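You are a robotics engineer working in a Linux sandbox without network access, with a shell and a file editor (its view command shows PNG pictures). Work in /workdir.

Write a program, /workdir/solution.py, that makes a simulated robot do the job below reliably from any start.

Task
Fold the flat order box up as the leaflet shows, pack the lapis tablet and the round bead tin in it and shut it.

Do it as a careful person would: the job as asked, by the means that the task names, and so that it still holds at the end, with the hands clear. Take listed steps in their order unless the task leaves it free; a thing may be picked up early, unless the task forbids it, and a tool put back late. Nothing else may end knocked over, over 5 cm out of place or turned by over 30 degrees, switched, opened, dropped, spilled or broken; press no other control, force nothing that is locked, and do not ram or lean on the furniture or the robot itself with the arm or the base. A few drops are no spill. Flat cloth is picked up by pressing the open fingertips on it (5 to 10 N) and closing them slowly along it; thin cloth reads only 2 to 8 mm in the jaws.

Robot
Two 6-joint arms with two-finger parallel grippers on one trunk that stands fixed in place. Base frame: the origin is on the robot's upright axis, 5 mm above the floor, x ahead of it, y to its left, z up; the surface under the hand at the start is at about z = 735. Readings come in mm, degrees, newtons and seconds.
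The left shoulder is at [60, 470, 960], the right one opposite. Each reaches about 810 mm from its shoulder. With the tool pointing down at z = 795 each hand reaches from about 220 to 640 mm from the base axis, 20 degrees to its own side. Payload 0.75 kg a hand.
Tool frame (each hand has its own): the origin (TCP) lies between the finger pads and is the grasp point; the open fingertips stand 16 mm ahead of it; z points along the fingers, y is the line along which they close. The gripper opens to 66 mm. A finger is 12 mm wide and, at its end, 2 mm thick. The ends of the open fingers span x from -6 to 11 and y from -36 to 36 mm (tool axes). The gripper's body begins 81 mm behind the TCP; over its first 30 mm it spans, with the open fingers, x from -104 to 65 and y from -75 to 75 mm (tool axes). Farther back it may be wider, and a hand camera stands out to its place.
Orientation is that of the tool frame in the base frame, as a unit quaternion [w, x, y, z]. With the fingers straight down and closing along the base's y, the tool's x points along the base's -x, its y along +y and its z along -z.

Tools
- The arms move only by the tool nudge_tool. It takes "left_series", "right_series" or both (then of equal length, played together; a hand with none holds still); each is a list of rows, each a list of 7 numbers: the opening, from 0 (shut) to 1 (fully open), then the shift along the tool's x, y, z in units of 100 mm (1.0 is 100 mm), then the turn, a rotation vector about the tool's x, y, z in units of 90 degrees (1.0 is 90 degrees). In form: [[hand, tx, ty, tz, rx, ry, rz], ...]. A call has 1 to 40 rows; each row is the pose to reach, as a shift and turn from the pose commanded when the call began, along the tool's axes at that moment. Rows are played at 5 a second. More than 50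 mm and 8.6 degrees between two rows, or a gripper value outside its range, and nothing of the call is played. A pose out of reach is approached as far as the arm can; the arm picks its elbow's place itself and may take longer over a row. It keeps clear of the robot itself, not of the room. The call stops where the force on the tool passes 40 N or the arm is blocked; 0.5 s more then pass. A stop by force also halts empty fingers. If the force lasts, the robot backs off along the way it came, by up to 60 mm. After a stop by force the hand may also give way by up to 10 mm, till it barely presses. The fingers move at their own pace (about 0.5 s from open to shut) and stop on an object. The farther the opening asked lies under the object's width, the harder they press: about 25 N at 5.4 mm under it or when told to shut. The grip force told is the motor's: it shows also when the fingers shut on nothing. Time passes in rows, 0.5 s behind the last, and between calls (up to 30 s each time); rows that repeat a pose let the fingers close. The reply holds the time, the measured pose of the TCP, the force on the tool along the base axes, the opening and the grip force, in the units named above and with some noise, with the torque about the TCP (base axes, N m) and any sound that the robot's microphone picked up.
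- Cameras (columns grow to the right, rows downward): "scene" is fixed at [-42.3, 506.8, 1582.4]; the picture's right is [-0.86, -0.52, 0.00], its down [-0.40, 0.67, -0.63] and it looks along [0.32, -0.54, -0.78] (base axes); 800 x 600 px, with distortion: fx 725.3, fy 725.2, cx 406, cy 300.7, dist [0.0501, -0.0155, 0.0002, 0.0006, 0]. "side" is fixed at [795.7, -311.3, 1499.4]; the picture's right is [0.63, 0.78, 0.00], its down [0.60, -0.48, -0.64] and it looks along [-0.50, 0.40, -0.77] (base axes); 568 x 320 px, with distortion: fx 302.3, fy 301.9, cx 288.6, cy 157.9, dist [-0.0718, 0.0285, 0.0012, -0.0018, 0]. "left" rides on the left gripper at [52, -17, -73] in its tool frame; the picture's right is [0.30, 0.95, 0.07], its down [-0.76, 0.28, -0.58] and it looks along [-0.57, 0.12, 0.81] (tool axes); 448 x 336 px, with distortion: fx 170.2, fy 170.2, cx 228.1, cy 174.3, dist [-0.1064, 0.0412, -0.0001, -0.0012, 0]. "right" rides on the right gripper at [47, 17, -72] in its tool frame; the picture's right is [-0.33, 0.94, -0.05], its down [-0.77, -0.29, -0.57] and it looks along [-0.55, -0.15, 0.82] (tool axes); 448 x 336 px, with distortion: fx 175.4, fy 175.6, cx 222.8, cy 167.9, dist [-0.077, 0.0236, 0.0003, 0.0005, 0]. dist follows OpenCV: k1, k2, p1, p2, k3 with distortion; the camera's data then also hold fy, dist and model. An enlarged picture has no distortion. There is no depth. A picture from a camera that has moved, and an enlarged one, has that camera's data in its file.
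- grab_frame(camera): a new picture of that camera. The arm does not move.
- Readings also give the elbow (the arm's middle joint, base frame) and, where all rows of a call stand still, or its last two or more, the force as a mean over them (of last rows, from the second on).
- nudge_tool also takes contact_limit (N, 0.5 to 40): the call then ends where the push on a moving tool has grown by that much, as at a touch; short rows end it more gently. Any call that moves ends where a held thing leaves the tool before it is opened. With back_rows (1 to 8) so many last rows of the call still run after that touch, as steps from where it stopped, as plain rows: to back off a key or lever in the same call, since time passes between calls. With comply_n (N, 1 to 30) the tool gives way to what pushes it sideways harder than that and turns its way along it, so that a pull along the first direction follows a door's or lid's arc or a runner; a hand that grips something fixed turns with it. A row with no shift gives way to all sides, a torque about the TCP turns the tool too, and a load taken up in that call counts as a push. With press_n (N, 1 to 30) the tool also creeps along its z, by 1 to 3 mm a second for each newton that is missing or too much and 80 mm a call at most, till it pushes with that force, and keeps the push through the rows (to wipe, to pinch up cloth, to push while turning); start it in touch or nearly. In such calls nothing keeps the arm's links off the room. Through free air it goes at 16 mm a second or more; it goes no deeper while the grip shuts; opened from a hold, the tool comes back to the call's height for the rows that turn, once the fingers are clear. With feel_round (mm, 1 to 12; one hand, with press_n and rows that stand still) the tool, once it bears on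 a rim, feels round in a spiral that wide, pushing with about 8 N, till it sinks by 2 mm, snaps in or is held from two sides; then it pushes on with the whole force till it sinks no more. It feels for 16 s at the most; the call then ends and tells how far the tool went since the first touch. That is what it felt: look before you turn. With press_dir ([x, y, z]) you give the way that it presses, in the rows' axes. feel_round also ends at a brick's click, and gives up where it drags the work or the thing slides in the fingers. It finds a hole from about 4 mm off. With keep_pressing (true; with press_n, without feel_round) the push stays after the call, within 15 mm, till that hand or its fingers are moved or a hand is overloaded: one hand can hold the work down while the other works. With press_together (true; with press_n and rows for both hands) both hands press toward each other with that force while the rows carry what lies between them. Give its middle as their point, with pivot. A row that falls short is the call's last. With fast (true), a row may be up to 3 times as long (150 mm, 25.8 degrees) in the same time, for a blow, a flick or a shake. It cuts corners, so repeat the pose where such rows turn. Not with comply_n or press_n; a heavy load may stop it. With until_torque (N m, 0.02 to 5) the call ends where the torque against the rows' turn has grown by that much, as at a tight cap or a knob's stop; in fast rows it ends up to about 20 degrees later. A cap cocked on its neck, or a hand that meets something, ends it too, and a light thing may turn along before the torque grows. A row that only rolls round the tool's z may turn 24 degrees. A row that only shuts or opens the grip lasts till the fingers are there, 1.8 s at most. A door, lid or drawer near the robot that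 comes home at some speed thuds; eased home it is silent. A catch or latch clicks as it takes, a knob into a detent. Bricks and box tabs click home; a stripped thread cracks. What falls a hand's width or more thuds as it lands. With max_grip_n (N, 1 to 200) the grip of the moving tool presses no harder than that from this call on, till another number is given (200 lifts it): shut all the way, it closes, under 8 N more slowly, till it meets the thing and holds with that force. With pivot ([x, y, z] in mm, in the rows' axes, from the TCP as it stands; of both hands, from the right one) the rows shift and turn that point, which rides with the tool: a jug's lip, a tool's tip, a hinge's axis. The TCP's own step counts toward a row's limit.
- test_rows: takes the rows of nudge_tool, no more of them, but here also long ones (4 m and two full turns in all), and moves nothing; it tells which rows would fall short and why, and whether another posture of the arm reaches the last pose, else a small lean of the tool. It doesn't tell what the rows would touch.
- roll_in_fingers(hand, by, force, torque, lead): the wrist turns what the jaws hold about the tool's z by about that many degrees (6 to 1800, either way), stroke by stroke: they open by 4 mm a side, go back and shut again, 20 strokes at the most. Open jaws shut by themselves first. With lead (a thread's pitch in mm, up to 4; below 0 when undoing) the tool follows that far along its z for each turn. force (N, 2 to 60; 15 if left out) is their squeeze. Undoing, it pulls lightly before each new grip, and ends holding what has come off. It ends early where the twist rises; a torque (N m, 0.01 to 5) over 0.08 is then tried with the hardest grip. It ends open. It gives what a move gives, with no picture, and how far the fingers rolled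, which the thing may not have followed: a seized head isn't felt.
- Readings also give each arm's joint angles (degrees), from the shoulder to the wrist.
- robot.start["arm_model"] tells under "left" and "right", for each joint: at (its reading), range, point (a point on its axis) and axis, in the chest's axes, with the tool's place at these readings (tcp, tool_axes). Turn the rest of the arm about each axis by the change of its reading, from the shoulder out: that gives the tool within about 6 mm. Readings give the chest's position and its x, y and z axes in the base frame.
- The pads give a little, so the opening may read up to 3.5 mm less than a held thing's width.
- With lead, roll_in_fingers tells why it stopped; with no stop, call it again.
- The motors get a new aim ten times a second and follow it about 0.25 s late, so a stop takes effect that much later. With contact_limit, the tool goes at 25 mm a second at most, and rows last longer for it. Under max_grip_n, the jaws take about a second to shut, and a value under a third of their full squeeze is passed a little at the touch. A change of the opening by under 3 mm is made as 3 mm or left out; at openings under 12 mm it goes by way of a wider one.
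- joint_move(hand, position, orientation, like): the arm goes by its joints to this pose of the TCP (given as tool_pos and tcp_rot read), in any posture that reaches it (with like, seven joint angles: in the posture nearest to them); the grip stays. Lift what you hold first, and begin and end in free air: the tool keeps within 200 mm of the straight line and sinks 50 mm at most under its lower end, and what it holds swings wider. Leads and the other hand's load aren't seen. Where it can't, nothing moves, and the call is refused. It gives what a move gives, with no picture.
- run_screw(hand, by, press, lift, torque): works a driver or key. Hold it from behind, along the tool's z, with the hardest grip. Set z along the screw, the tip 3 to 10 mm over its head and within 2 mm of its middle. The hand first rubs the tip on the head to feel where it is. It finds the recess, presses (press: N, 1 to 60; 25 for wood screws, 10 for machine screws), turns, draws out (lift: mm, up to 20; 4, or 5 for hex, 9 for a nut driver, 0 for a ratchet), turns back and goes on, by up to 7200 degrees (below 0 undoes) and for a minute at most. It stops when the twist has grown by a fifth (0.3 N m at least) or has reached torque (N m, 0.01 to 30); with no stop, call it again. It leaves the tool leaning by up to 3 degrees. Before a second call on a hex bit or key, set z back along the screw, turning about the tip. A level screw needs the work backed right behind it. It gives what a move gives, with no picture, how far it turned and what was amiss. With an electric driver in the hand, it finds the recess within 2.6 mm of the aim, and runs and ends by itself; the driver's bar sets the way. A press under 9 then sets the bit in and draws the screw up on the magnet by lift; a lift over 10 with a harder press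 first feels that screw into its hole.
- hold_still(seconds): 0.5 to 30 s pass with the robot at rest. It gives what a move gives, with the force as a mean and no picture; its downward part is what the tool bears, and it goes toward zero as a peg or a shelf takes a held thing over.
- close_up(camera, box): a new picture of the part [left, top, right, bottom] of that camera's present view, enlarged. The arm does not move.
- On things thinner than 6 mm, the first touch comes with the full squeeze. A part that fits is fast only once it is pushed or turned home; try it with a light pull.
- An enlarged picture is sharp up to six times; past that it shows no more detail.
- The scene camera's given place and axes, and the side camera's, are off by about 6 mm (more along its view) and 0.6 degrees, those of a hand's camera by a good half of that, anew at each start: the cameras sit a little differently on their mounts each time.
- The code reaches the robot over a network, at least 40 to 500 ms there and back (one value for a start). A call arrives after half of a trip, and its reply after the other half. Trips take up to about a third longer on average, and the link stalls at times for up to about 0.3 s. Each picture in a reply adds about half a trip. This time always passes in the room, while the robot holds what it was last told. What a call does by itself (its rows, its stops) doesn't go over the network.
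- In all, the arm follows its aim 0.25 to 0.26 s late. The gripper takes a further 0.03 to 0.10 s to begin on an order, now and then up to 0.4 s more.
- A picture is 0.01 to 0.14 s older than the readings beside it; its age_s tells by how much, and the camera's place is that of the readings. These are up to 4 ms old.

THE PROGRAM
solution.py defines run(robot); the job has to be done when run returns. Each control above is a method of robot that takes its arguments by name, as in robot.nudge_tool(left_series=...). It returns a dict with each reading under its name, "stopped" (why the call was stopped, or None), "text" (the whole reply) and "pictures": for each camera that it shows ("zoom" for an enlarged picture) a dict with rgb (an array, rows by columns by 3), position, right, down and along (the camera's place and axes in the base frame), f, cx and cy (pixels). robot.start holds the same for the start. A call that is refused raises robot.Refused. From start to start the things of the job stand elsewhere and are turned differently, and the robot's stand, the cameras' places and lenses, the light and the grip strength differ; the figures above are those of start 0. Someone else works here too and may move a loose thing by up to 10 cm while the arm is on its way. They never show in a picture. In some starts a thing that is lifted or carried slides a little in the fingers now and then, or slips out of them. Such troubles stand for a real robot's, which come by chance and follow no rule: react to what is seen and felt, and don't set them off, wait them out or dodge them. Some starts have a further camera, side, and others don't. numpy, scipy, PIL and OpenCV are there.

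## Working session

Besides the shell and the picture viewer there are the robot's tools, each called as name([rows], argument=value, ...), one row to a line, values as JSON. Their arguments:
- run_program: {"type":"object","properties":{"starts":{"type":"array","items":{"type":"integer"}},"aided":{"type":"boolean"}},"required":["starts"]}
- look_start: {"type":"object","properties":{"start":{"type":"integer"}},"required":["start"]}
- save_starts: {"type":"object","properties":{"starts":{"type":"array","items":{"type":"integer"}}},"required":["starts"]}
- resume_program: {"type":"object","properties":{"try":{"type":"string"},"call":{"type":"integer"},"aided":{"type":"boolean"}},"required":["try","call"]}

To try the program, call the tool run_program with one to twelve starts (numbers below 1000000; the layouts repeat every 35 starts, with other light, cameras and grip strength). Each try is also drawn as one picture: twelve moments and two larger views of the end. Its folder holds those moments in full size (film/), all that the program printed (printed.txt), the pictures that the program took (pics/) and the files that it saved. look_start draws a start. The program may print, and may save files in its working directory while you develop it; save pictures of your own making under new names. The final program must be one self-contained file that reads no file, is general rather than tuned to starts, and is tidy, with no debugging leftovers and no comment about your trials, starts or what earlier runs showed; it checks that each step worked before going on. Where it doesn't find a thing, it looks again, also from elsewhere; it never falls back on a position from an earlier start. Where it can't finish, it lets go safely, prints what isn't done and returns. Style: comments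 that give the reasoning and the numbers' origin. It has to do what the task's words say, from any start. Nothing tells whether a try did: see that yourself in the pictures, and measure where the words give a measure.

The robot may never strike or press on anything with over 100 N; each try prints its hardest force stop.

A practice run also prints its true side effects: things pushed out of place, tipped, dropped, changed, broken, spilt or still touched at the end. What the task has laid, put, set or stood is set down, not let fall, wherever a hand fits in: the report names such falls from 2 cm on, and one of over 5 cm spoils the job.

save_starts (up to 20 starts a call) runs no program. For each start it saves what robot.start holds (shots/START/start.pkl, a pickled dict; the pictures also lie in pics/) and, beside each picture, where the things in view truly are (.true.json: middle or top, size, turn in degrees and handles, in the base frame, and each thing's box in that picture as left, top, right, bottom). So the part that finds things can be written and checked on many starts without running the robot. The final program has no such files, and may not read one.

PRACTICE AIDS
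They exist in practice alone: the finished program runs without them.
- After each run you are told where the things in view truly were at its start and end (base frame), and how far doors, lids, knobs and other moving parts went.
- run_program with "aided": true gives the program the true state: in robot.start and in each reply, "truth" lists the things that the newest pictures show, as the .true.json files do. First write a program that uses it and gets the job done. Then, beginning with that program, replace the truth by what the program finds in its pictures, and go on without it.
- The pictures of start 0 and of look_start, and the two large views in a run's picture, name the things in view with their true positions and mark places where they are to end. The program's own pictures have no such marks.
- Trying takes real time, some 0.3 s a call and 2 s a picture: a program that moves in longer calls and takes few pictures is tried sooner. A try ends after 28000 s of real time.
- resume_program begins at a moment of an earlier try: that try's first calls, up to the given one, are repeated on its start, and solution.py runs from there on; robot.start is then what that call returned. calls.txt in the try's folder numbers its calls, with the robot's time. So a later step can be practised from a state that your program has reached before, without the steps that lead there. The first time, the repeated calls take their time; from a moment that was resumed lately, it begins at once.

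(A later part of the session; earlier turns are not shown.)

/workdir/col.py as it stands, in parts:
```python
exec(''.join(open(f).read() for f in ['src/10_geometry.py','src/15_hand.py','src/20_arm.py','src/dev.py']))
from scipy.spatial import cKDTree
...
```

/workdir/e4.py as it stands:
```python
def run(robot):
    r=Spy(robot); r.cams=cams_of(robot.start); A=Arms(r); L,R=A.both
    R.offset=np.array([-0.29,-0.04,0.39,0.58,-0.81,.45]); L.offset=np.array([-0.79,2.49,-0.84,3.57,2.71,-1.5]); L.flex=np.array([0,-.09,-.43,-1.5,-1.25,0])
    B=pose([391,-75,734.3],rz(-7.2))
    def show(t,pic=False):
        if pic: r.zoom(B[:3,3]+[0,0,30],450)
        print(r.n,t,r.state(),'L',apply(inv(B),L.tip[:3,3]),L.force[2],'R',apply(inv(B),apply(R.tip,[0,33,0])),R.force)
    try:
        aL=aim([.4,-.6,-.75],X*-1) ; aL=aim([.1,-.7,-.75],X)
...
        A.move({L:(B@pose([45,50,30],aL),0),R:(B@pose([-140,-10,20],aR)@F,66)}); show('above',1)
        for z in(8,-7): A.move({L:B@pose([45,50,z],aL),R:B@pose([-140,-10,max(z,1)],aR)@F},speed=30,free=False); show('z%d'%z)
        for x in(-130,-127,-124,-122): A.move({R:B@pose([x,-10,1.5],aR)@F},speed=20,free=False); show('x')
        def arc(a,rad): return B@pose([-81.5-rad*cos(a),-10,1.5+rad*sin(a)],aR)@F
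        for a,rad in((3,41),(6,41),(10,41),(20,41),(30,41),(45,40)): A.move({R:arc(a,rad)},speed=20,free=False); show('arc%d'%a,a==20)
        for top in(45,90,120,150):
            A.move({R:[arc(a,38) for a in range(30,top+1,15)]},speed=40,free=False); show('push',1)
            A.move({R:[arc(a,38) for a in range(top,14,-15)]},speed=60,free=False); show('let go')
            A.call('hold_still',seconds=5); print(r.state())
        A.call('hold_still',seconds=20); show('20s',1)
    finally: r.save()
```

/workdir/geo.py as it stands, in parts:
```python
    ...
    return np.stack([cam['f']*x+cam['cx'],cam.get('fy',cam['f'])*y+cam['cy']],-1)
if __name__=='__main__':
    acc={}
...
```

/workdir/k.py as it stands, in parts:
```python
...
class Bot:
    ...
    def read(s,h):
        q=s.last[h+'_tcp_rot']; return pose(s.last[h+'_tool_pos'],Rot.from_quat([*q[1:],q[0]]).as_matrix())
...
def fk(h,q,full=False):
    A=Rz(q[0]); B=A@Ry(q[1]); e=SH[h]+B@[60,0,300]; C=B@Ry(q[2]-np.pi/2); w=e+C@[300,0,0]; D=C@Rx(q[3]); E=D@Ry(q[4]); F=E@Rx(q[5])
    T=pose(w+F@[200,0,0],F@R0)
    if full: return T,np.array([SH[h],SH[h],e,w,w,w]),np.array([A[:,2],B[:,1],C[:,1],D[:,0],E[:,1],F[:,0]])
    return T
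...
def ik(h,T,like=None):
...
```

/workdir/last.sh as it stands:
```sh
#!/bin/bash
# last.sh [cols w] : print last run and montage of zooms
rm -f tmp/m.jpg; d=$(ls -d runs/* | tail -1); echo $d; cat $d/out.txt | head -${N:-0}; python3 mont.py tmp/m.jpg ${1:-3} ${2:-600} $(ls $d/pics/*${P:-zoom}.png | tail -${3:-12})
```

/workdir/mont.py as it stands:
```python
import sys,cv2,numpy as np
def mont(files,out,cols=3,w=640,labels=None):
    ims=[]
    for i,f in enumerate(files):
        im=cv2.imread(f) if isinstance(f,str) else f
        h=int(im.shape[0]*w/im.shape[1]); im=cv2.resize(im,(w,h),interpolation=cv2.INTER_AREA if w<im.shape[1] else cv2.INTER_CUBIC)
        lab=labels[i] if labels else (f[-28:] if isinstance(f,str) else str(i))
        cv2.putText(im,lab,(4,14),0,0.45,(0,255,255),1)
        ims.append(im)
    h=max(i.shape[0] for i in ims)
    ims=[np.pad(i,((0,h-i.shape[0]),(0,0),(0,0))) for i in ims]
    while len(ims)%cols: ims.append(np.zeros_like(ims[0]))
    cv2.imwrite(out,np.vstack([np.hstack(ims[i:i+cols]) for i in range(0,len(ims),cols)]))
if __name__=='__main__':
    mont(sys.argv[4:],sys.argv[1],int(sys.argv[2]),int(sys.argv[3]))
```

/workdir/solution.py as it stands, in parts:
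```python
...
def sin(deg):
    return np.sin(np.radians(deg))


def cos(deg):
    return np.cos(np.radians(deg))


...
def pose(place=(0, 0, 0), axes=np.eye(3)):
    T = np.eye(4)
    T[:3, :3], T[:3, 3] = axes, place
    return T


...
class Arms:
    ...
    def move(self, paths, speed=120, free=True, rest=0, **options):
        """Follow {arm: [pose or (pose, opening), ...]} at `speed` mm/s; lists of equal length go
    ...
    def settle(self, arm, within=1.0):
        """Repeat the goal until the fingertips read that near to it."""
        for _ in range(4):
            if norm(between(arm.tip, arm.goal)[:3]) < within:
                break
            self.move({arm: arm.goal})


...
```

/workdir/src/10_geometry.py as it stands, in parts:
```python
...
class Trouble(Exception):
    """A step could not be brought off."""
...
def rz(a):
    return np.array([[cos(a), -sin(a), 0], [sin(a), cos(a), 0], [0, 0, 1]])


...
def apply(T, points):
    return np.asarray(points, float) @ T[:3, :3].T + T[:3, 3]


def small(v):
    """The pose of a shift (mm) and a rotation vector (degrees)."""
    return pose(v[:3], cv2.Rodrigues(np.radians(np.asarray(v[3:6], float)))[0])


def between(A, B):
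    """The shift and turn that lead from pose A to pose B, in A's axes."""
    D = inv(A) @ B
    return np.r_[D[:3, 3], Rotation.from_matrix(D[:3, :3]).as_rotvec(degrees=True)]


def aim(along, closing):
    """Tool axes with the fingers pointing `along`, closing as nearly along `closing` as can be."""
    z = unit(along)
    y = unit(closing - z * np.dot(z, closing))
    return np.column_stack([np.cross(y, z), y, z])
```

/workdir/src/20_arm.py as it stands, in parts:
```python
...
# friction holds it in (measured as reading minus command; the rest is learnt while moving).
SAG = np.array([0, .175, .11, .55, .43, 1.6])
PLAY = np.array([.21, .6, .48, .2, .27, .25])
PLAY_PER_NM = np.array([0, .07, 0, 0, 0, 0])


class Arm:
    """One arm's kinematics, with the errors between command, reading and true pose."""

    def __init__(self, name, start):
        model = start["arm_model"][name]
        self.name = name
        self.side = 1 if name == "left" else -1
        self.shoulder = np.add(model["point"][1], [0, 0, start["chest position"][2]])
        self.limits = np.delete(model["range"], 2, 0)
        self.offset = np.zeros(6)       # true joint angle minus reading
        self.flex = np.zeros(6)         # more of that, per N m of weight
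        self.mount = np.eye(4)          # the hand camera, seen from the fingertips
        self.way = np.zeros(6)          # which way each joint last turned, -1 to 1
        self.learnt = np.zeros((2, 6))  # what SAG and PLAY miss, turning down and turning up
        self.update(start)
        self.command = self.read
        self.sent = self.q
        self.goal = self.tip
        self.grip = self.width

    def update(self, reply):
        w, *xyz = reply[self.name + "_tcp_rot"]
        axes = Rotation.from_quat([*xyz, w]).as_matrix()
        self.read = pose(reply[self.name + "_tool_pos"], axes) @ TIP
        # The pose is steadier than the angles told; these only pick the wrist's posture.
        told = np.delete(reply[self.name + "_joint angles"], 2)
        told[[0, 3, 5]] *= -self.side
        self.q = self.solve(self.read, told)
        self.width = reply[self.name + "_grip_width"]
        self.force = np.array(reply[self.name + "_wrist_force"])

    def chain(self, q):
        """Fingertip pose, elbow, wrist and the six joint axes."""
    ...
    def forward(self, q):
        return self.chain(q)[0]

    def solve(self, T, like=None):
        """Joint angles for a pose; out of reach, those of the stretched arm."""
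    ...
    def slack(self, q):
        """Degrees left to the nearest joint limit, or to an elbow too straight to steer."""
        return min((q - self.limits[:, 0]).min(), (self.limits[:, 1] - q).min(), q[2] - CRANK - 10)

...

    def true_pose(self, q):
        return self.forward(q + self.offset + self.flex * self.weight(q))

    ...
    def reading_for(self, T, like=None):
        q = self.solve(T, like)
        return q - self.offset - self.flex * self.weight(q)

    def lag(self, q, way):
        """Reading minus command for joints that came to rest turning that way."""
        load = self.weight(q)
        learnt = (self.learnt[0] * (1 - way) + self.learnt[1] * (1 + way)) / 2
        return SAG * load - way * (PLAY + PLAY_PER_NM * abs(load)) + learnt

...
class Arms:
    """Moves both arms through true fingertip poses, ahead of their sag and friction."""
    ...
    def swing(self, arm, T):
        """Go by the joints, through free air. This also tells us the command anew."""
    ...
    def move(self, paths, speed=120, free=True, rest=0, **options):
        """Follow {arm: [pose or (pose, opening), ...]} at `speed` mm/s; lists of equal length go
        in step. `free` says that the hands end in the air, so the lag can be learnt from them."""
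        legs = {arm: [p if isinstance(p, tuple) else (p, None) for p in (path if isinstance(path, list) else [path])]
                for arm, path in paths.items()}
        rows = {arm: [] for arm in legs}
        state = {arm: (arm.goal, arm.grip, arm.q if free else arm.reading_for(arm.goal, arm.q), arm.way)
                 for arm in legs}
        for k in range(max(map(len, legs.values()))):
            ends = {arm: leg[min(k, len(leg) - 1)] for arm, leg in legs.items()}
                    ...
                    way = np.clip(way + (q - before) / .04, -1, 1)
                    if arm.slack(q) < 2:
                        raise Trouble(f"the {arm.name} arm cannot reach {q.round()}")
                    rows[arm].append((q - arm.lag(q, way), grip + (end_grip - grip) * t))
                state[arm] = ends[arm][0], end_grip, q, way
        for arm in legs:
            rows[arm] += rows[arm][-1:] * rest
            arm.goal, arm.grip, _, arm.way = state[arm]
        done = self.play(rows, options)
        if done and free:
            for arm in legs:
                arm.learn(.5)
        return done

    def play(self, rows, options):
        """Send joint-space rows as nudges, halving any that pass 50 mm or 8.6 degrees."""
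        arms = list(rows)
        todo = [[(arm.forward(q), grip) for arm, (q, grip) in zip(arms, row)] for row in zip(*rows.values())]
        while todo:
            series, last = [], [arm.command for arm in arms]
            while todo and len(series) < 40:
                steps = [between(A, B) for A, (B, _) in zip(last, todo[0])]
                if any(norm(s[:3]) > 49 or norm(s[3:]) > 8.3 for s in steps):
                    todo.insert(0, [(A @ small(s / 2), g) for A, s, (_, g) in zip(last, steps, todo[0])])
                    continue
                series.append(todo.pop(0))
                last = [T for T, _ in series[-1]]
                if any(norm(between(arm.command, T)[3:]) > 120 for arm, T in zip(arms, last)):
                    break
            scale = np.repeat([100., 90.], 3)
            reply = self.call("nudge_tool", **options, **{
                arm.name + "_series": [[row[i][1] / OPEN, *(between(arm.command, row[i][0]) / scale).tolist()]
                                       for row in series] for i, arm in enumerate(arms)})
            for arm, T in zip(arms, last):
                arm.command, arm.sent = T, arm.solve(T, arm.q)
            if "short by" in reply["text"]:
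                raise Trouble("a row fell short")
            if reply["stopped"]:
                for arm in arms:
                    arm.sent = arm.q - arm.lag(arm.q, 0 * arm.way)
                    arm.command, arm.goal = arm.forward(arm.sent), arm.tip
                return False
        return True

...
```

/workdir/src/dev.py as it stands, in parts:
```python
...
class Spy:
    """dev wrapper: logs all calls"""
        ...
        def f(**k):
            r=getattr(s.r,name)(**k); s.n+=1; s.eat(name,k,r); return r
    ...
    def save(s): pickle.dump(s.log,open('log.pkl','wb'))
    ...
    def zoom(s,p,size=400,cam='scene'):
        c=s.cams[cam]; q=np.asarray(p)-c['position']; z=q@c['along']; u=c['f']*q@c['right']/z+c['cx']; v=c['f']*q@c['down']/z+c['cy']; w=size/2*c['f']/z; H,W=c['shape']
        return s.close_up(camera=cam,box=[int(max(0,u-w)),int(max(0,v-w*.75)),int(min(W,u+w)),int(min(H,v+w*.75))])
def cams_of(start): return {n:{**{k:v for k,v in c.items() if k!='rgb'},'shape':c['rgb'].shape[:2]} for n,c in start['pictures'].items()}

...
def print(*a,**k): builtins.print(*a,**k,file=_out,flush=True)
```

run_program(starts=[7], aided=true)

```text
start 7: the program ran to its end; ended at 82 s after 35 calls; force stops 0; side effects: order box is still touched; picture: runs/011_start7/film.png
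truly, at the start (base frame, mm): flat order box middle [391.0, -75.0, 736.0], turned 173.0 degrees; lapis tablet middle [486.0, 283.0, 742.0], turned 86.0 degrees; flat order box inside top [390.0, -76.0, 737.0], turned 173.0 degrees; round bead tin middle [370.0, 200.0, 743.0], turned 9.0 degrees; flat order box inner wall middle [410.0, 79.0, 736.0], turned to 0.0 degrees (shut 90.0, open 0.0); flat order box wall top middle [407.0, 52.0, 736.0], turned to -0.0 degrees (shut 90.0, open 0.0); flat order box front wall middle [403.0, 25.0, 736.0], turned to -0.0 degrees (shut 90.0, open 0.0); flat order box right front ear middle [299.0, 40.0, 736.0], turned to -0.0 degrees (shut 90.0, open 0.0); flat order box right back ear middle [273.0, -161.0, 736.0], turned to 0.0 degrees (shut 90.0, open 0.0); flat order box back wall middle [378.0, -175.0, 736.0], turned to -0.0 degrees (shut 90.0, open 0.0); flat order box right side middle [286.0, -61.0, 736.0], turned to -0.0 degrees (shut 90.0, open 0.0); flat order box left front ear middle [508.0, 14.0, 736.0], turned to -0.0 degrees (shut 90.0, open 0.0); flat order box right lid wing middle [271.0, -260.0, 736.0], turned to 0.0 degrees (shut 90.0, open 0.0); flat order box lid middle [366.0, -269.0, 736.0], turned to 0.0 degrees (shut 90.0, open 0.0); flat order box left back ear middle [483.0, -187.0, 736.0], turned to 0.0 degrees (shut 90.0, open 0.0); flat order box left side middle [495.0, -88.0, 736.0], turned to -0.0 degrees (shut 90.0, open 0.0)
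truly, at the end (base frame, mm): flat order box middle [395.0, -80.0, 736.0], turned 173.0 degrees; lapis tablet middle [486.0, 283.0, 742.0], turned 86.0 degrees; flat order box inside top [394.0, -82.0, 737.0], turned 173.0 degrees; round bead tin middle [370.0, 200.0, 743.0], turned 9.0 degrees; flat order box right side middle [290.0, -67.0, 736.0], turned to 1.3 degrees (shut 90.0, open 0.0); flat order box front wall middle [407.0, 20.0, 736.0], turned to 0.0 degrees (shut 90.0, open 0.0); flat order box left front ear middle [512.0, 8.0, 736.0], turned to 0.0 degrees (shut 90.0, open 0.0); flat order box wall top middle [411.0, 47.0, 736.0], turned to -0.0 degrees (shut 90.0, open 0.0); flat order box left side middle [499.0, -93.0, 736.0], turned to 0.0 degrees (shut 90.0, open 0.0); flat order box right back ear middle [277.0, -166.0, 736.0], turned to 0.0 degrees (shut 90.0, open 0.0); flat order box inner wall middle [414.0, 74.0, 736.0], turned to -0.0 degrees (shut 90.0, open 0.0); flat order box right front ear middle [303.0, 35.0, 736.0], turned to -0.0 degrees (shut 90.0, open 0.0); flat order box back wall middle [382.0, -180.0, 736.0], turned to -0.0 degrees (shut 90.0, open 0.0); flat order box left back ear middle [487.0, -193.0, 736.0], turned to 0.0 degrees (shut 90.0, open 0.0); flat order box right lid wing middle [275.0, -266.0, 736.0], turned to 0.0 degrees (shut 90.0, open 0.0); flat order box lid middle [370.0, -275.0, 736.0], turned to 0.0 degrees (shut 90.0, open 0.0)
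truly, parts that move: flat order box inner wall turns from 90 (shut) to 0 (open) degrees: 0 at the start, 0 to 0 on the way, -0 at the end; flat order box wall top turns from 90 (shut) to 0 (open) degrees: -0 at the start, -0 to -0 on the way, -0 at the end; flat order box front wall turns from 90 (shut) to 0 (open) degrees: -0 at the start, -0 to -0 on the way, 0 at the end; flat order box right front ear turns from 90 (shut) to 0 (open) degrees: -0 at the start, -0 to -0 on the way, -0 at the end; flat order box right back ear turns from 90 (shut) to 0 (open) degrees: 0 at the start, 0 to 0 on the way, 0 at the end; flat order box back wall turns from 90 (shut) to 0 (open) degrees: -0 at the start, -0 to -0 on the way, -0 at the end; flat order box right side turns from 90 (shut) to 0 (open) degrees: -0 at the start, -0 to 1.6 on the way, 1.3 at the end; flat order box left front ear turns from 90 (shut) to 0 (open) degrees: -0 at the start, -0 to -0 on the way, 0 at the end
```

```bash
cd /workdir; N=40 bash last.sh 4 400
```

```text
runs/011_start7
4 above B[391, -75, 736] -7 t0  L [46.7 50.7 30.1] 2.9 R [-140.3  -13.8   20.8] [0.3 1.7 2.4]
5 z8 B[391, -75, 736] -7 t0  L [46.6 52.1  7.4] 3.1 R [-142.1  -16.4    3.7] [-1.7 -3.4  2.5]
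6 z-7 B[393, -79, 736] -8 t0  L [50.5 47.7  5.6] 12.1 R [-141.9  -16.2    1. ] [ -9.1 -13.7  16.4]
7 x B[393, -79, 736] -8 t0  L [50.7 47.6  5.6] 12.9 R [-137.7  -11.5    1. ] [ -9.4 -10.4  11.2]
8 x B[393, -79, 736] -8 t0  L [50.7 47.6  5.6] 12.8 R [-133.1   -9.9    0.9] [-8.3 -7.   6.5]
9 x B[393, -79, 736] -8 t0  L [50.7 47.6  5.6] 12.3 R [-130.5   -9.3    0.8] [-8.  -5.4  7.8]
10 x B[393, -79, 736] -8 t0  L [50.7 47.5  5.6] 12.9 R [-127.6   -9.     1.1] [-8.3 -5.2  7.5]
11 arc3 B[394, -79, 736] -8 t0  L [50.9 47.3  5.7] 12.0 R [-126.1   -9.5    0.8] [-2.   0.7 -4.5]
12 arc6 B[394, -80, 736] -7 t0 Rs2 L [51.1 47.3  5.7] 10.4 R [-125.9  -10.2    2.8] [-2.1 -0.3 -5. ]
13 arc10 B[394, -80, 736] -7 t0 Rs1 L [51.4 47.3  5.8] 10.6 R [-120.8   -8.     8.4] [-0.6 -0.4 -5. ]
15 arc20 B[394, -80, 736] -7 t0 Rs1 L [51.4 47.3  5.8] 10.3 R [-119.4   -8.3   14.9] [-1.8  0.  -3.7]
16 arc30 B[394, -80, 736] -7 t0 Rs1 L [51.4 47.3  5.8] 11.7 R [-116.3   -8.7   22.2] [-0.2  0.  -4.3]
17 arc45 B[394, -80, 736] -7 t0 Rs1 L [51.4 47.3  5.8] 11.1 R [-109.5   -8.8   28.8] [-0.6  0.  -4.5]
19 push B[394, -80, 736] -7 t0 Rs1 L [51.3 47.2  5.8] 10.2 R [-108.4   -8.6   27.6] [ 0.6  0.8 -3.9]
20 let go B[394, -80, 736] -7 t0 Rs1 L [51.5 47.2  5.8] 9.6 R [-118.7   -9.3   10.2] [1.8 1.9 2.4]
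B[394, -80, 736] -7 t0 Rs1
23 push B[394, -80, 736] -7 t0 Rs1 L [51.5 47.1  5.8] 10.5 R [-81.2 -10.6  37.8] [-3.5 -5.3  0.2]
24 let go B[394, -80, 736] -7 t0 Rs1 L [51.5 47.1  5.8] 11.1 R [-118.6   -9.    10.1] [0.6 1.3 2.7]
B[394, -80, 736] -7 t0 Rs1
27 push B[394, -80, 736] -7 t0 Rs1 L [51.5 47.1  5.8] 10.7 R [-62.2 -10.2  32.5] [-3.8 -5.2  2.3]
28 let go B[394, -80, 736] -7 t0 Rs1 L [51.5 47.1  5.8] 10.5 R [-117.8  -10.3   10.1] [1.2 1.5 1.9]
B[394, -80, 736] -7 t0 Rs1
31 push B[394, -80, 736] -7 t0 Rs1 L [51.6 47.2  5.8] 10.8 R [-48.4 -10.3  18.6] [-3.8 -5.2  1.6]
32 let go B[394, -80, 736] -7 t0 Rs1 L [51.6 47.2  5.8] 10.8 R [-119.1  -10.    10. ] [0.9 0.6 2.4]
B[394, -80, 736] -7 t0 Rs1
35 20s B[395, -80, 736] -7 t0 Rs1 L [51.7 47.2  5.8] 10.8 R [-119.3  -10.1    9.7] [0.5 0.9 2.6]
```

```bash
cd /workdir; python3 - <<'E'
s=open('e4.py').read()
i=s.index("        for z in(8,-7)"); j=s.index("        for top in")
s=s[:i]+'''        A.move({L:B@pose([45,50,8],aL),R:B@pose([-137,-10,8],aR)@F},speed=30); A.settle(R); A.settle(L)
        A.move({L:B@pose([45,50,-25],aL),R:B@pose([-137,-10,1],aR)@F},speed=30,free=False); show('down')
        def near(): r.close_up(camera='right',box=[130,90,310,200])
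        def arc(a,rad): return B@pose([-80-rad*cos(a),-10,1.5+rad*sin(a)],aR)@F
        for push in(-118,-112,-106):
            A.move({R:B@pose([push,-10,1],aR)@F},speed=20,free=False); show('in'); near()
            for z in(3,5,7,9,12,16):
                A.move({R:B@pose([push,-10,z],aR)@F},speed=10,free=False); show('z%d'%z)
                if z in(5,9): near()
            if r.T['Rs']['now']>12: break
            A.move({R:[B@pose([-137,-10,z],aR)@F for z in(16,8)]},speed=30); A.settle(R); A.move({R:B@pose([-137,-10,1],aR)@F},speed=20,free=False)
'''+s[j:]
s=s.replace("for top in(45,90,120,150):","for top in(45,90,120,150) if r.T['Rs']['now']>12 else ():")
open('e4.py','w').write(s)
E
cat src/[12]0*.py src/dev.py e4.py > solution.py
```

```text
(no output)
```

run_program(starts=[7], aided=true)

```text
start 7: the program ran to its end; ended at 64 s after 46 calls; force stops 0; side effects: order box is still touched; picture: runs/012_start7/film.png
truly, at the start (base frame, mm): flat order box middle [391.0, -75.0, 736.0], turned 173.0 degrees; lapis tablet middle [486.0, 283.0, 742.0], turned 86.0 degrees; flat order box inside top [390.0, -76.0, 737.0], turned 173.0 degrees; round bead tin middle [370.0, 200.0, 743.0], turned 9.0 degrees; flat order box inner wall middle [410.0, 79.0, 736.0], turned to 0.0 degrees (shut 90.0, open 0.0); flat order box wall top middle [407.0, 52.0, 736.0], turned to -0.0 degrees (shut 90.0, open 0.0); flat order box front wall middle [403.0, 25.0, 736.0], turned to -0.0 degrees (shut 90.0, open 0.0); flat order box right front ear middle [299.0, 40.0, 736.0], turned to -0.0 degrees (shut 90.0, open 0.0); flat order box right back ear middle [273.0, -161.0, 736.0], turned to 0.0 degrees (shut 90.0, open 0.0); flat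 order box back wall middle [378.0, -175.0, 736.0], turned to -0.0 degrees (shut 90.0, open 0.0); flat order box right side middle [286.0, -61.0, 736.0], turned to -0.0 degrees (shut 90.0, open 0.0); flat order box left front ear middle [508.0, 14.0, 736.0], turned to -0.0 degrees (shut 90.0, open 0.0); flat order box right lid wing middle [271.0, -260.0, 736.0], turned to 0.0 degrees (shut 90.0, open 0.0); flat order box lid middle [366.0, -269.0, 736.0], turned to 0.0 degrees (shut 90.0, open 0.0); flat order box left back ear middle [483.0, -187.0, 736.0], turned to 0.0 degrees (shut 90.0, open 0.0); flat order box left side middle [495.0, -88.0, 736.0], turned to -0.0 degrees (shut 90.0, open 0.0)
truly, at the end (base frame, mm): flat order box middle [403.0, -88.0, 736.0], turned 175.0 degrees; lapis tablet middle [486.0, 283.0, 742.0], turned 86.0 degrees; flat order box inside top [403.0, -90.0, 737.0], turned 175.0 degrees; round bead tin middle [370.0, 200.0, 743.0], turned 9.0 degrees; flat order box right side middle [298.0, -79.0, 736.0], turned to 0.3 degrees (shut 90.0, open 0.0); flat order box front wall middle [413.0, 12.0, 736.0], turned to 0.0 degrees (shut 90.0, open 0.0); flat order box left front ear middle [518.0, 4.0, 736.0], turned to 0.0 degrees (shut 90.0, open 0.0); flat order box wall top middle [415.0, 39.0, 736.0], turned to -0.0 degrees (shut 90.0, open 0.0); flat order box left side middle [508.0, -98.0, 736.0], turned to 0.0 degrees (shut 90.0, open 0.0); flat order box right front ear middle [308.0, 23.0, 736.0], turned to 0.0 degrees (shut 90.0, open 0.0); flat order box inner wall middle [418.0, 66.0, 736.0], turned to -0.0 degrees (shut 90.0, open 0.0); flat order box right back ear middle [289.0, -178.0, 736.0], turned to 0.0 degrees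 (shut 90.0, open 0.0); flat order box back wall middle [394.0, -189.0, 736.0], turned to -0.0 degrees (shut 90.0, open 0.0); flat order box left back ear middle [499.0, -198.0, 736.0], turned to 0.0 degrees (shut 90.0, open 0.0); flat order box right lid wing middle [290.0, -278.0, 736.0], turned to 0.0 degrees (shut 90.0, open 0.0); flat order box lid middle [385.0, -284.0, 736.0], turned to -0.0 degrees (shut 90.0, open 0.0)
truly, parts that move: flat order box inner wall turns from 90 (shut) to 0 (open) degrees: 0 at the start, 0 to 0 on the way, -0 at the end; flat order box wall top turns from 90 (shut) to 0 (open) degrees: -0 at the start, -0 to -0 on the way, -0 at the end; flat order box front wall turns from 90 (shut) to 0 (open) degrees: -0 at the start, -0 to -0 on the way, 0 at the end; flat order box right front ear turns from 90 (shut) to 0 (open) degrees: -0 at the start, -0 to -0 on the way, 0 at the end; flat order box right back ear turns from 90 (shut) to 0 (open) degrees: 0 at the start, 0 to 0 on the way, 0 at the end; flat order box back wall turns from 90 (shut) to 0 (open) degrees: -0 at the start, -0 to -0 on the way, -0 at the end; flat order box right side turns from 90 (shut) to 0 (open) degrees: -0 at the start, -0 to 7.8 on the way, 0.3 at the end; flat order box left front ear turns from 90 (shut) to 0 (open) degrees: -0 at the start, -0 to -0 on the way, 0 at the end
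```

```bash
cd /workdir; N=40 bash last.sh 4 400
```

```text
runs/012_start7
4 above B[391, -75, 736] -7 t0  L [46.7 50.7 30.1] 2.9 R [-140.3  -13.8   20.8] [0.3 1.7 2.4]
7 down B[397, -85, 736] -8 t0  L [53.8 40.1  5.6] 21.6 R [-137.1  -10.2    1.2] [-1.5 -2.7  5.5]
8 in B[397, -85, 736] -8 t0  L [54.  40.   5.5] 21.3 R [-124.4   -8.5    0.7] [-7.7 -4.5  6.2]
10 z3 B[398, -86, 736] -8 t0 Rs1 L [54.3 39.9  5.5] 20.4 R [-121.1   -9.8    1.8] [-2.1  0.  -4.2]
11 z5 B[398, -86, 736] -8 t0 Rs2 L [54.6 40.   6. ] 19.6 R [-120.6   -9.6    2.6] [-2.2  0.2 -5.5]
13 z7 B[398, -86, 736] -8 t0 Rs3 L [54.7 40.   6. ] 20.2 R [-120.3   -9.7    4. ] [-2.7  0.  -5.8]
14 z9 B[398, -86, 736] -7 t0 Rs1 L [54.8 39.9  6. ] 20.8 R [-119.6   -9.6    7.1] [ 0.  -0.2 -4.6]
16 z12 B[398, -86, 736] -7 t0 Rs1 L [54.8 40.   6. ] 19.3 R [-117.4   -8.3   12.9] [ 0.2  1.2 -4. ]
17 z16 B[398, -86, 736] -7 t0 Rs1 L [54.8 40.   6. ] 19.8 R [-117.4   -8.6   16.7] [ 0.7  0.4 -4.3]
20 in B[398, -86, 736] -7 t0 Rs1 L [55.  39.9  5.9] 20.0 R [-120.2   -9.     0.7] [-10.5  -7.7   6.6]
22 z3 B[399, -86, 736] -7 t0 Rs1 L [55.1 39.8  6. ] 18.6 R [-119.7   -9.4    0.7] [-4.3  0.7 -5.2]
23 z5 B[399, -86, 736] -7 t0 Rs2 L [55.5 39.7  5.9] 18.9 R [-119.6   -9.9    1.6] [-3.8  0.5 -5. ]
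25 z7 B[399, -86, 736] -7 t0 Rs3 L [55.6 39.7  5.9] 18.2 R [-119.5  -10.     3.3] [-3.5  1.1 -5.9]
26 z9 B[399, -86, 736] -7 t0 Rs5 L [55.6 39.7  5.9] 18.8 R [-118.9  -10.1    4.8] [-3.9  1.7 -5.3]
28 z12 B[400, -87, 736] -7 t0 Rs8 L [55.8 39.5  5.9] 18.0 R [-118.4  -10.9    7.4] [-4.2 -0.4 -5.8]
29 z16 B[400, -87, 736] -7 t0  L [56.  39.4  5.9] 18.6 R [-112.    -9.2   15.9] [ 0.2 -0.6 -3.9]
32 in B[400, -87, 736] -7 t0  L [55.9 39.6  5.7] 17.6 R [-118.4   -7.9    0.8] [-13.8  -6.7   7.3]
34 z3 B[402, -88, 736] -6 t0  L [56.9 39.5  5.9] 17.4 R [-116.3   -9.8    0.9] [-7.4 -1.1 -4.3]
35 z5 B[403, -88, 736] -6 t0  L [57.2 39.7  5.9] 16.8 R [-115.5  -10.8    1. ] [-7.6 -1.7 -5.5]
37 z7 B[403, -88, 736] -6 t0 Rs2 L [57.3 39.7  5.9] 16.3 R [-115.4  -10.9    2.9] [-7.7 -0.2 -4.8]
38 z9 B[403, -88, 736] -6 t0 Rs4 L [57.3 39.7  5.9] 17.5 R [-115.3  -11.1    4.1] [-6.8 -0.2 -5.6]
40 z12 B[403, -88, 736] -6 t0 Rs7 L [57.4 39.7  5.9] 17.0 R [-114.7  -11.2    6.7] [-7.  -0.7 -6.7]
41 z16 B[403, -88, 736] -5 t0  L [57.4 39.7  5.9] 17.5 R [-106.5   -8.9   16.6] [-0.9 -0.4 -4.6]
46 20s B[403, -88, 736] -5 t0  L [57.4 39.7  5.9] 17.1 R [-135.4   -8.9    1.9] [-1.8 -2.6  3.3]
```

View /workdir/tmp/m.jpg

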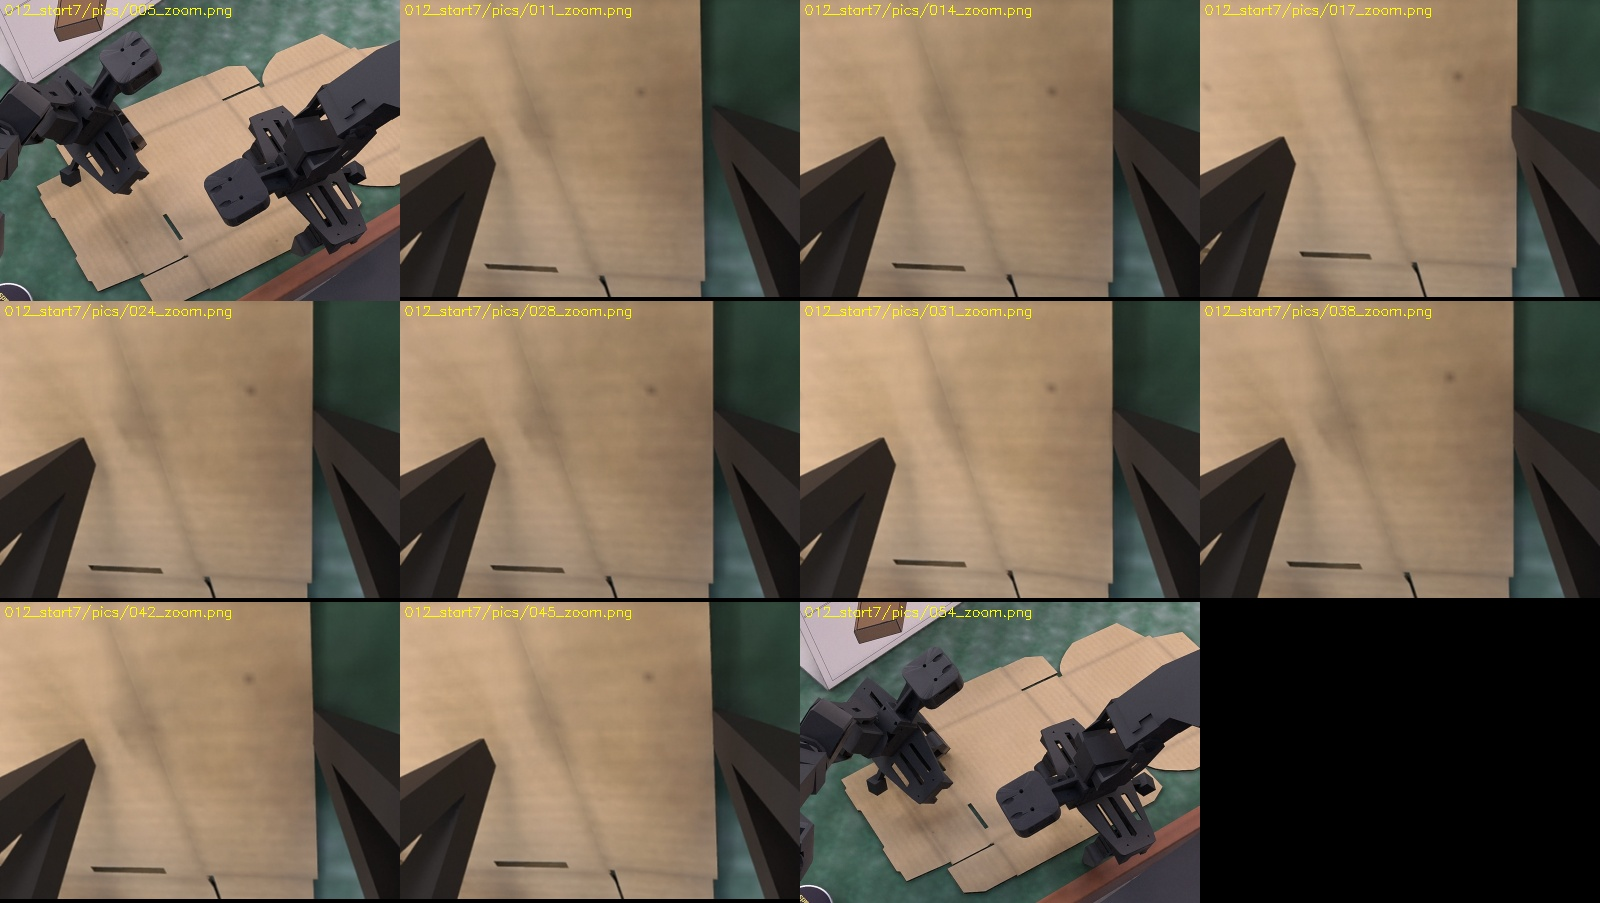

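```bash
cd /workdir
cat > stiff.py <<E
from k import *
np.set_printoptions(precision=3)
L=pickle.load(open('runs/006_start7/log.pkl','rb'))[3:]
def grav(h,q):
    T,P,A=fk(h,q,True)
    ms=[(0.8,P[1]*.3+P[2]*.7,1),(0.75,(P[2]+P[3])/2,2),(0.9,T[:3,3]-T[:3,2]*120-T[:3,0]*12,5)]
    return np.array([sum(np.cross(c-P[j],[0,0,-9.81*m])@A[j] for m,c,k in ms if k>=j)/1000 for j in range(6)])
for h in('right','left'):
    qc=np.array([ik(h,l['cmd'][h]) for l in L])
    qr=np.array([ik(h,pose(l[h+'_tool_pos'],Rot.from_quat(np.roll(l[h+'_tcp_rot'],-1)).as_matrix())) for l in L])
    G=np.array([grav(h,q) for q in qr]); tau=[]
    for l,q in zip(L,qr):
        T,P,A=fk(h,q,True); tau.append(((np.cross(T[:3,3]-P,l[h+'_wrist_force'])/1000+l[h+'_moment'])*A).sum(1))
    tau=np.array(tau); e=np.degrees(qr-qc)
    for j in range(6):
        M=np.c_[tau[:,j],G[:,j],G[:,j]*0+1]; x=np.linalg.lstsq(M,e[:,j],rcond=1e-6)[0]; print(h,j,x,(M@x-e[:,j]).std().round(3),'fric',np.percentile(abs(tau[:,j]),[50,90]))
E
python3 stiff.py
```

```text
right 0 [0.055 0.    0.035] 0.204 fric [0.359 0.943]
right 1 [ 0.882 -0.126  1.546] 0.613 fric [0.529 1.201]
right 2 [0.276 0.129 0.026] 0.267 fric [1.132 1.866]
right 3 [ 0.09   0.706 -0.002] 0.263 fric [0.183 0.48 ]
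right 4 [ 0.041  0.73  -0.033] 0.301 fric [0.691 1.397]
right 5 [ 1.721  0.902 -0.015] 0.327 fric [0.025 0.048]
left 0 [0.038 0.    0.002] 0.206 fric [0.358 0.937]
left 1 [ 0.322 -0.263  2.75 ] 0.712 fric [0.571 1.515]
left 2 [ 0.244  0.222 -0.495] 0.226 fric [1.6   2.379]
left 3 [ 0.211  0.923 -0.087] 0.254 fric [0.186 0.447]
left 4 [-0.025  0.69   0.013] 0.271 fric [1.017 1.476]
left 5 [2.162 1.817 0.03 ] 0.306 fric [0.024 0.051]
```

```bash
cd /workdir; python3 - <<'E'
s=open('src/20_arm.py').read()
s=s.replace("SAG = np.array([0, .175","SAG = np.array([.26, .175")
s=s.replace('''

class Arm:''','''

# A point of a path: the fingertips' pose, the opening (None keeps it) and a force to bear on with.
Step = namedtuple("Step", "pose grip push", defaults=(None, np.zeros(3)))


class Arm:''').replace("0, 0, 0, 0])\n\n\n# A point","0, 0, 0, 0])\n\n# A point")
s=s.replace("        self.grip = self.width\n","        self.grip = self.width\n        self.push = np.zeros(3)\n        self.free = True\n")
s=s.replace('''    def true_pose(self''','''    def torque(self, q, force):
        """Joint torques, N m, that make the fingertips bear on with this force."""
        T, elbow, wrist, axes = self.chain(q)
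        places = np.array([self.shoulder, self.shoulder, elbow, wrist, wrist, wrist])
        return (np.cross(T[:3, 3] - places, force) * axes).sum(1) / 1000

    def true_pose(self''')
i=s.index('        """Follow {arm'); j=s.index("        done = self.play")
s=s[:i]+'''        """Follow {arm: [Step or pose, ...]} at `speed` mm/s; lists of equal length go in step.
        `free` says that the hands end in the air, so the joints' lag can be learnt from them."""
        legs = {arm: [p if isinstance(p, Step) else Step(p) for p in (path if isinstance(path, list) else [path])]
                for arm, path in paths.items()}
        rows = {arm: [] for arm in legs}
        state = {arm: (Step(arm.goal, arm.grip, arm.push), arm.way,
                       arm.q if arm.free else arm.reading_for(arm.goal, arm.q)) for arm in legs}
        for k in range(max(map(len, legs.values()))):
            ends = {arm: leg[min(k, len(leg) - 1)] for arm, leg in legs.items()}
            spans = {arm: between(state[arm][0].pose, ends[arm].pose) for arm in legs}
            # Five rows a second. A degree of turn counts as 4 mm, what it moves the wrist by,
            # and a newton as 1 mm, what the arm gives under it.
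            length = max(max(norm(s[:3]), 4 * norm(s[3:]), norm(ends[arm].push - state[arm][0].push))
                         for arm, s in spans.items())
            count = int(length * 5 / speed + .9) or 1
            for arm, end in ends.items():
                begin, way, q = state[arm]
                end = end._replace(grip=begin.grip) if end.grip is None else end
                for t in np.arange(1, count + 1) / count:
                    before, q = q, arm.reading_for(begin.pose @ small(spans[arm] * t), q)
                    if arm.slack(q) < 2:
                        raise Trouble(f"the {arm.name} arm cannot reach {q.round()}")
                    way = np.clip(way + (q - before) / .04, -1, 1)
                    push = begin.push + (end.push - begin.push) * t
                    extra = SAG * arm.torque(q, push) if push.any() else 0
                    if end.push.any():
                        way = way * np.minimum(1, abs(q - before) / .02)   # at rest, friction needs no help
                    rows[arm].append((q - arm.lag(q, way) + extra, begin.grip + (end.grip - begin.grip) * t))
                state[arm] = end, way, q
        for arm in legs:
            rows[arm] += rows[arm][-1:] * rest
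            (arm.goal, arm.grip, arm.push), arm.way, _ = state[arm]
            arm.free = free
'''+s[j:]
s=s.replace("arm.command, arm.goal = arm.forward(arm.sent), arm.tip","arm.command, arm.goal, arm.push = arm.forward(arm.sent), arm.tip, np.zeros(3)")
open('src/20_arm.py','w').write(s)
s=open('src/10_geometry.py').read()
s="from collections import namedtuple\n\n"+s
open('src/10_geometry.py','w').write(s)
E
cat > e4.py <<'E'
def run(robot):
    r=Spy(robot); r.cams=cams_of(robot.start); A=Arms(r); L,R=A.both
    R.offset=np.array([-0.29,-0.04,0.39,0.58,-0.81,.45]); L.offset=np.array([-0.79,2.49,-0.84,3.57,2.71,-1.5]); L.flex=np.array([0,-.09,-.43,-1.5,-1.25,0])
    B=pose([391,-75,734.3],rz(-7.2)); part='Rs'; off=33
    def show(t,pic=False):
        if pic: r.zoom(B[:3,3]+[0,-50,30],550)
        print(r.n,t,r.state(),r.T[part]['now'],'L',L.force,'R',apply(inv(B)@R.tip,[0,off,0]),R.force)
    try:
        aL=aim([.1,-.7,-.75],X); aR=aim([.15,.1,-.95],-X); F=pose([0,-33,0])
        A.swing(L,B@pose([0,50,150],aL)); A.swing(R,B@pose([-140,-10,150],aR)@F)
        A.move({L:Step(B@pose([45,20,12],aL),0),R:B@pose([-135,-10,10],aR)@F}); A.settle(R); A.settle(L)
        A.move({L:[B@pose([45,20,5],aL),Step(B@pose([45,20,5],aL),0,-25*Z)],R:B@pose([-135,-10,1],aR)@F},speed=30,free=False); show('down',1)
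        def arc(a,rad,f=0): return Step(B@pose([-81.5-rad*cos(a),-10,1+rad*sin(a)],aR)@F,None,B[:3,:3]@[cos(a),0,-sin(a)]*f)
        A.move({R:[arc(0,47),arc(0,47,8)]},speed=20,free=False); show('in')
        for a in(3,6,8,10,12,14,16,18,20,23,26,30,35,40,45):
            A.move({R:arc(a,47,8)},speed=10,free=False); show('a%d'%a)
            if a>8 and r.T[part]['now']<2: break
        for top in(45,90,120,150) if r.T[part]['now']>12 else ():
            A.move({R:[arc(a,40) for a in range(45,top+1,15)]},speed=40,free=False); show('push',1)
            A.move({R:[arc(a,40) for a in range(top,14,-15)]},speed=60,free=False); show('let go')
        # shallow wedge at the lid flap
        A.move({R:B@pose([-140,-30,100],aR)@F}); part='Fl'; off=0
        a2=aim([-.25,.75,-.6],Z)
        A.swing(R,B@pose([0,-320,120],a2)); print(R.q); A.move({R:Step(B@pose([0,-316,10],a2),0)}); A.settle(R); r.close_up(camera='right',box=[130,90,310,200]); show('')
        A.move({R:B@pose([0,-316,0],a2)},speed=20,free=False); show('down')
        for y in(-308,-304,-300,-296): A.move({R:B@pose([0,y,1],a2)},speed=20,free=False); show('y')
        r.close_up(camera='right',box=[130,90,310,200])
        for z in(3,5,7,9,12,15,20): A.move({R:B@pose([0,-296+z/3,z],a2)},speed=20,free=False); show('z')
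        show('',1)
    finally: r.save()
E
cat src/[12]0*.py src/dev.py e4.py > solution.py; cat > fake.py <<'E'
# dry run: a robot that just follows its commands
import sys,pickle,numpy as np,runpy
from scipy.spatial.transform import Rotation as Rot
class Fake:
    class Refused(Exception): pass
    def __init__(s,n):
        import json,glob
        s.start=pickle.load(open(f'shots/{n}/start.pkl','rb')); s.start['truth']=[t for f in glob.glob(f'shots/{n}/pics/*true.json') for t in json.load(open(f))['things']]+[{'name':'flat order box lid flap','now':0}]
        s.r=dict(s.start,text=''); s.G=None
    def setp(s,h,T):
        s.r[h+'_tool_pos']=T[:3,3]; s.r[h+'_tcp_rot']=np.roll(Rot.from_matrix(T[:3,:3]).as_quat(),1)
        a=s.arms[h]; q=a.solve(T@s.G['TIP'],a.q)
        if abs(q[4])<7: print('near singular',h,q.round())
        a.q=q; j=np.insert(q,2,0); j[[0,4,6]]*=-a.side; s.r[h+'_joint angles']=j
    def getp(s,h): return s.G['pose'](s.r[h+'_tool_pos'],Rot.from_quat(np.roll(s.r[h+'_tcp_rot'],-1)).as_matrix())
    def joint_move(s,hand,position,orientation,like):
        a=s.arms[hand]; a.q=np.delete(like,2); a.q[[0,3,5]]*=-a.side
        s.setp(hand,s.G['pose'](position,Rot.from_quat(np.roll(orientation,-1)).as_matrix())); return s.r
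    def nudge_tool(s,**k):
        for h in('left','right'):
            T=s.getp(h)
            for row in k.get(h+'_series',[]): s.setp(h,T@s.G['small'](np.array(row[1:])*np.repeat([100,90],3))); s.r[h+'_grip_width']=row[0]*66
        return s.r
    def __getattr__(s,n): return lambda **k:s.r
if __name__=='__main__':
    G=runpy.run_path('solution.py'); f=Fake(int(sys.argv[1])); f.G=G; f.arms={h:G['Arm'](h,f.start) for h in('left','right')}; G['run'](f)
E
python3 fake.py 7; tail -3 out.txt
```

```text
  # 35 nudge_tool None 
35 z B[391, -75, 736] -7 t0  0 L [-0.4  0.1 -1. ] R [   3.6 -288.9   27.8] [-0.1  0.3  0.3]
36  B[391, -75, 736] -7 t0  0 L [-0.4  0.1 -1. ] R [   3.6 -288.9   27.8] [-0.1  0.3  0.3]
```

run_program(starts=[7], aided=true)

```text
start 7: the program ran to its end; ended at 38 s after 38 calls; force stops 0; side effects: order box is still touched; picture: runs/013_start7/film.png
truly, at the start (base frame, mm): flat order box middle [391.0, -75.0, 736.0], turned 173.0 degrees; lapis tablet middle [486.0, 283.0, 742.0], turned 86.0 degrees; flat order box inside top [390.0, -76.0, 737.0], turned 173.0 degrees; round bead tin middle [370.0, 200.0, 743.0], turned 9.0 degrees; flat order box inner wall middle [410.0, 79.0, 736.0], turned to 0.0 degrees (shut 90.0, open 0.0); flat order box wall top middle [407.0, 52.0, 736.0], turned to -0.0 degrees (shut 90.0, open 0.0); flat order box front wall middle [403.0, 25.0, 736.0], turned to -0.0 degrees (shut 90.0, open 0.0); flat order box right front ear middle [299.0, 40.0, 736.0], turned to -0.0 degrees (shut 90.0, open 0.0); flat order box right back ear middle [273.0, -161.0, 736.0], turned to 0.0 degrees (shut 90.0, open 0.0); flat order box back wall middle [378.0, -175.0, 736.0], turned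 to -0.0 degrees (shut 90.0, open 0.0); flat order box right side middle [286.0, -61.0, 736.0], turned to -0.0 degrees (shut 90.0, open 0.0); flat order box left front ear middle [508.0, 14.0, 736.0], turned to -0.0 degrees (shut 90.0, open 0.0); flat order box right lid wing middle [271.0, -260.0, 736.0], turned to 0.0 degrees (shut 90.0, open 0.0); flat order box lid middle [366.0, -269.0, 736.0], turned to 0.0 degrees (shut 90.0, open 0.0); flat order box left back ear middle [483.0, -187.0, 736.0], turned to 0.0 degrees (shut 90.0, open 0.0); flat order box left side middle [495.0, -88.0, 736.0], turned to -0.0 degrees (shut 90.0, open 0.0)
truly, at the end (base frame, mm): flat order box middle [391.0, -75.0, 736.0], turned 174.0 degrees; lapis tablet middle [486.0, 283.0, 742.0], turned 86.0 degrees; flat order box inside top [391.0, -77.0, 737.0], turned 174.0 degrees; round bead tin middle [370.0, 200.0, 743.0], turned 9.0 degrees; flat order box lid flap middle [359.0, -360.0, 736.0], turned to 0.0 degrees (shut 90.0, open 0.0); flat order box left side middle [496.0, -87.0, 736.0], turned to 0.0 degrees (shut 90.0, open 0.0); flat order box front wall middle [403.0, 25.0, 736.0], turned to 0.0 degrees (shut 90.0, open 0.0); flat order box left front ear middle [508.0, 15.0, 736.0], turned to 0.0 degrees (shut 90.0, open 0.0); flat order box wall top middle [406.0, 52.0, 736.0], turned to -0.0 degrees (shut 90.0, open 0.0); flat order box lid middle [369.0, -270.0, 736.0], turned to -0.0 degrees (shut 90.0, open 0.0); flat order box inner wall middle [409.0, 79.0, 736.0], turned to -0.0 degrees (shut 90.0, open 0.0); flat order box right lid wing middle [274.0, -262.0, 736.0], turned to -0.0 degrees (shut 90.0, open 0.0); flat order box back wall middle [380.0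, -175.0, 736.0], turned to 0.0 degrees (shut 90.0, open 0.0); flat order box left lid wing middle [464.0, -284.0, 736.0], turned to 0.0 degrees (shut 90.0, open 0.0); flat order box left back ear middle [485.0, -187.0, 736.0], turned to 0.0 degrees (shut 90.0, open 0.0); flat order box right side middle [286.0, -63.0, 736.0], turned to 0.7 degrees (shut 90.0, open 0.0)
truly, parts that move: flat order box inner wall turns from 90 (shut) to 0 (open) degrees: 0 at the start, 0 to 0 on the way, -0 at the end; flat order box wall top turns from 90 (shut) to 0 (open) degrees: -0 at the start, -0 to -0 on the way, -0 at the end; flat order box front wall turns from 90 (shut) to 0 (open) degrees: -0 at the start, -0 to -0 on the way, 0 at the end; flat order box right front ear turns from 90 (shut) to 0 (open) degrees: -0 at the start, -0 to -0 on the way, 0 at the end; flat order box right back ear turns from 90 (shut) to 0 (open) degrees: 0 at the start, 0 to 0 on the way, 0 at the end; flat order box back wall turns from 90 (shut) to 0 (open) degrees: -0 at the start, -0 to -0 on the way, 0 at the end; flat order box right side turns from 90 (shut) to 0 (open) degrees: -0 at the start, -0 to 3.9 on the way, 0.7 at the end; flat order box left front ear turns from 90 (shut) to 0 (open) degrees: -0 at the start, -0 to -0 on the way, 0 at the end
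```

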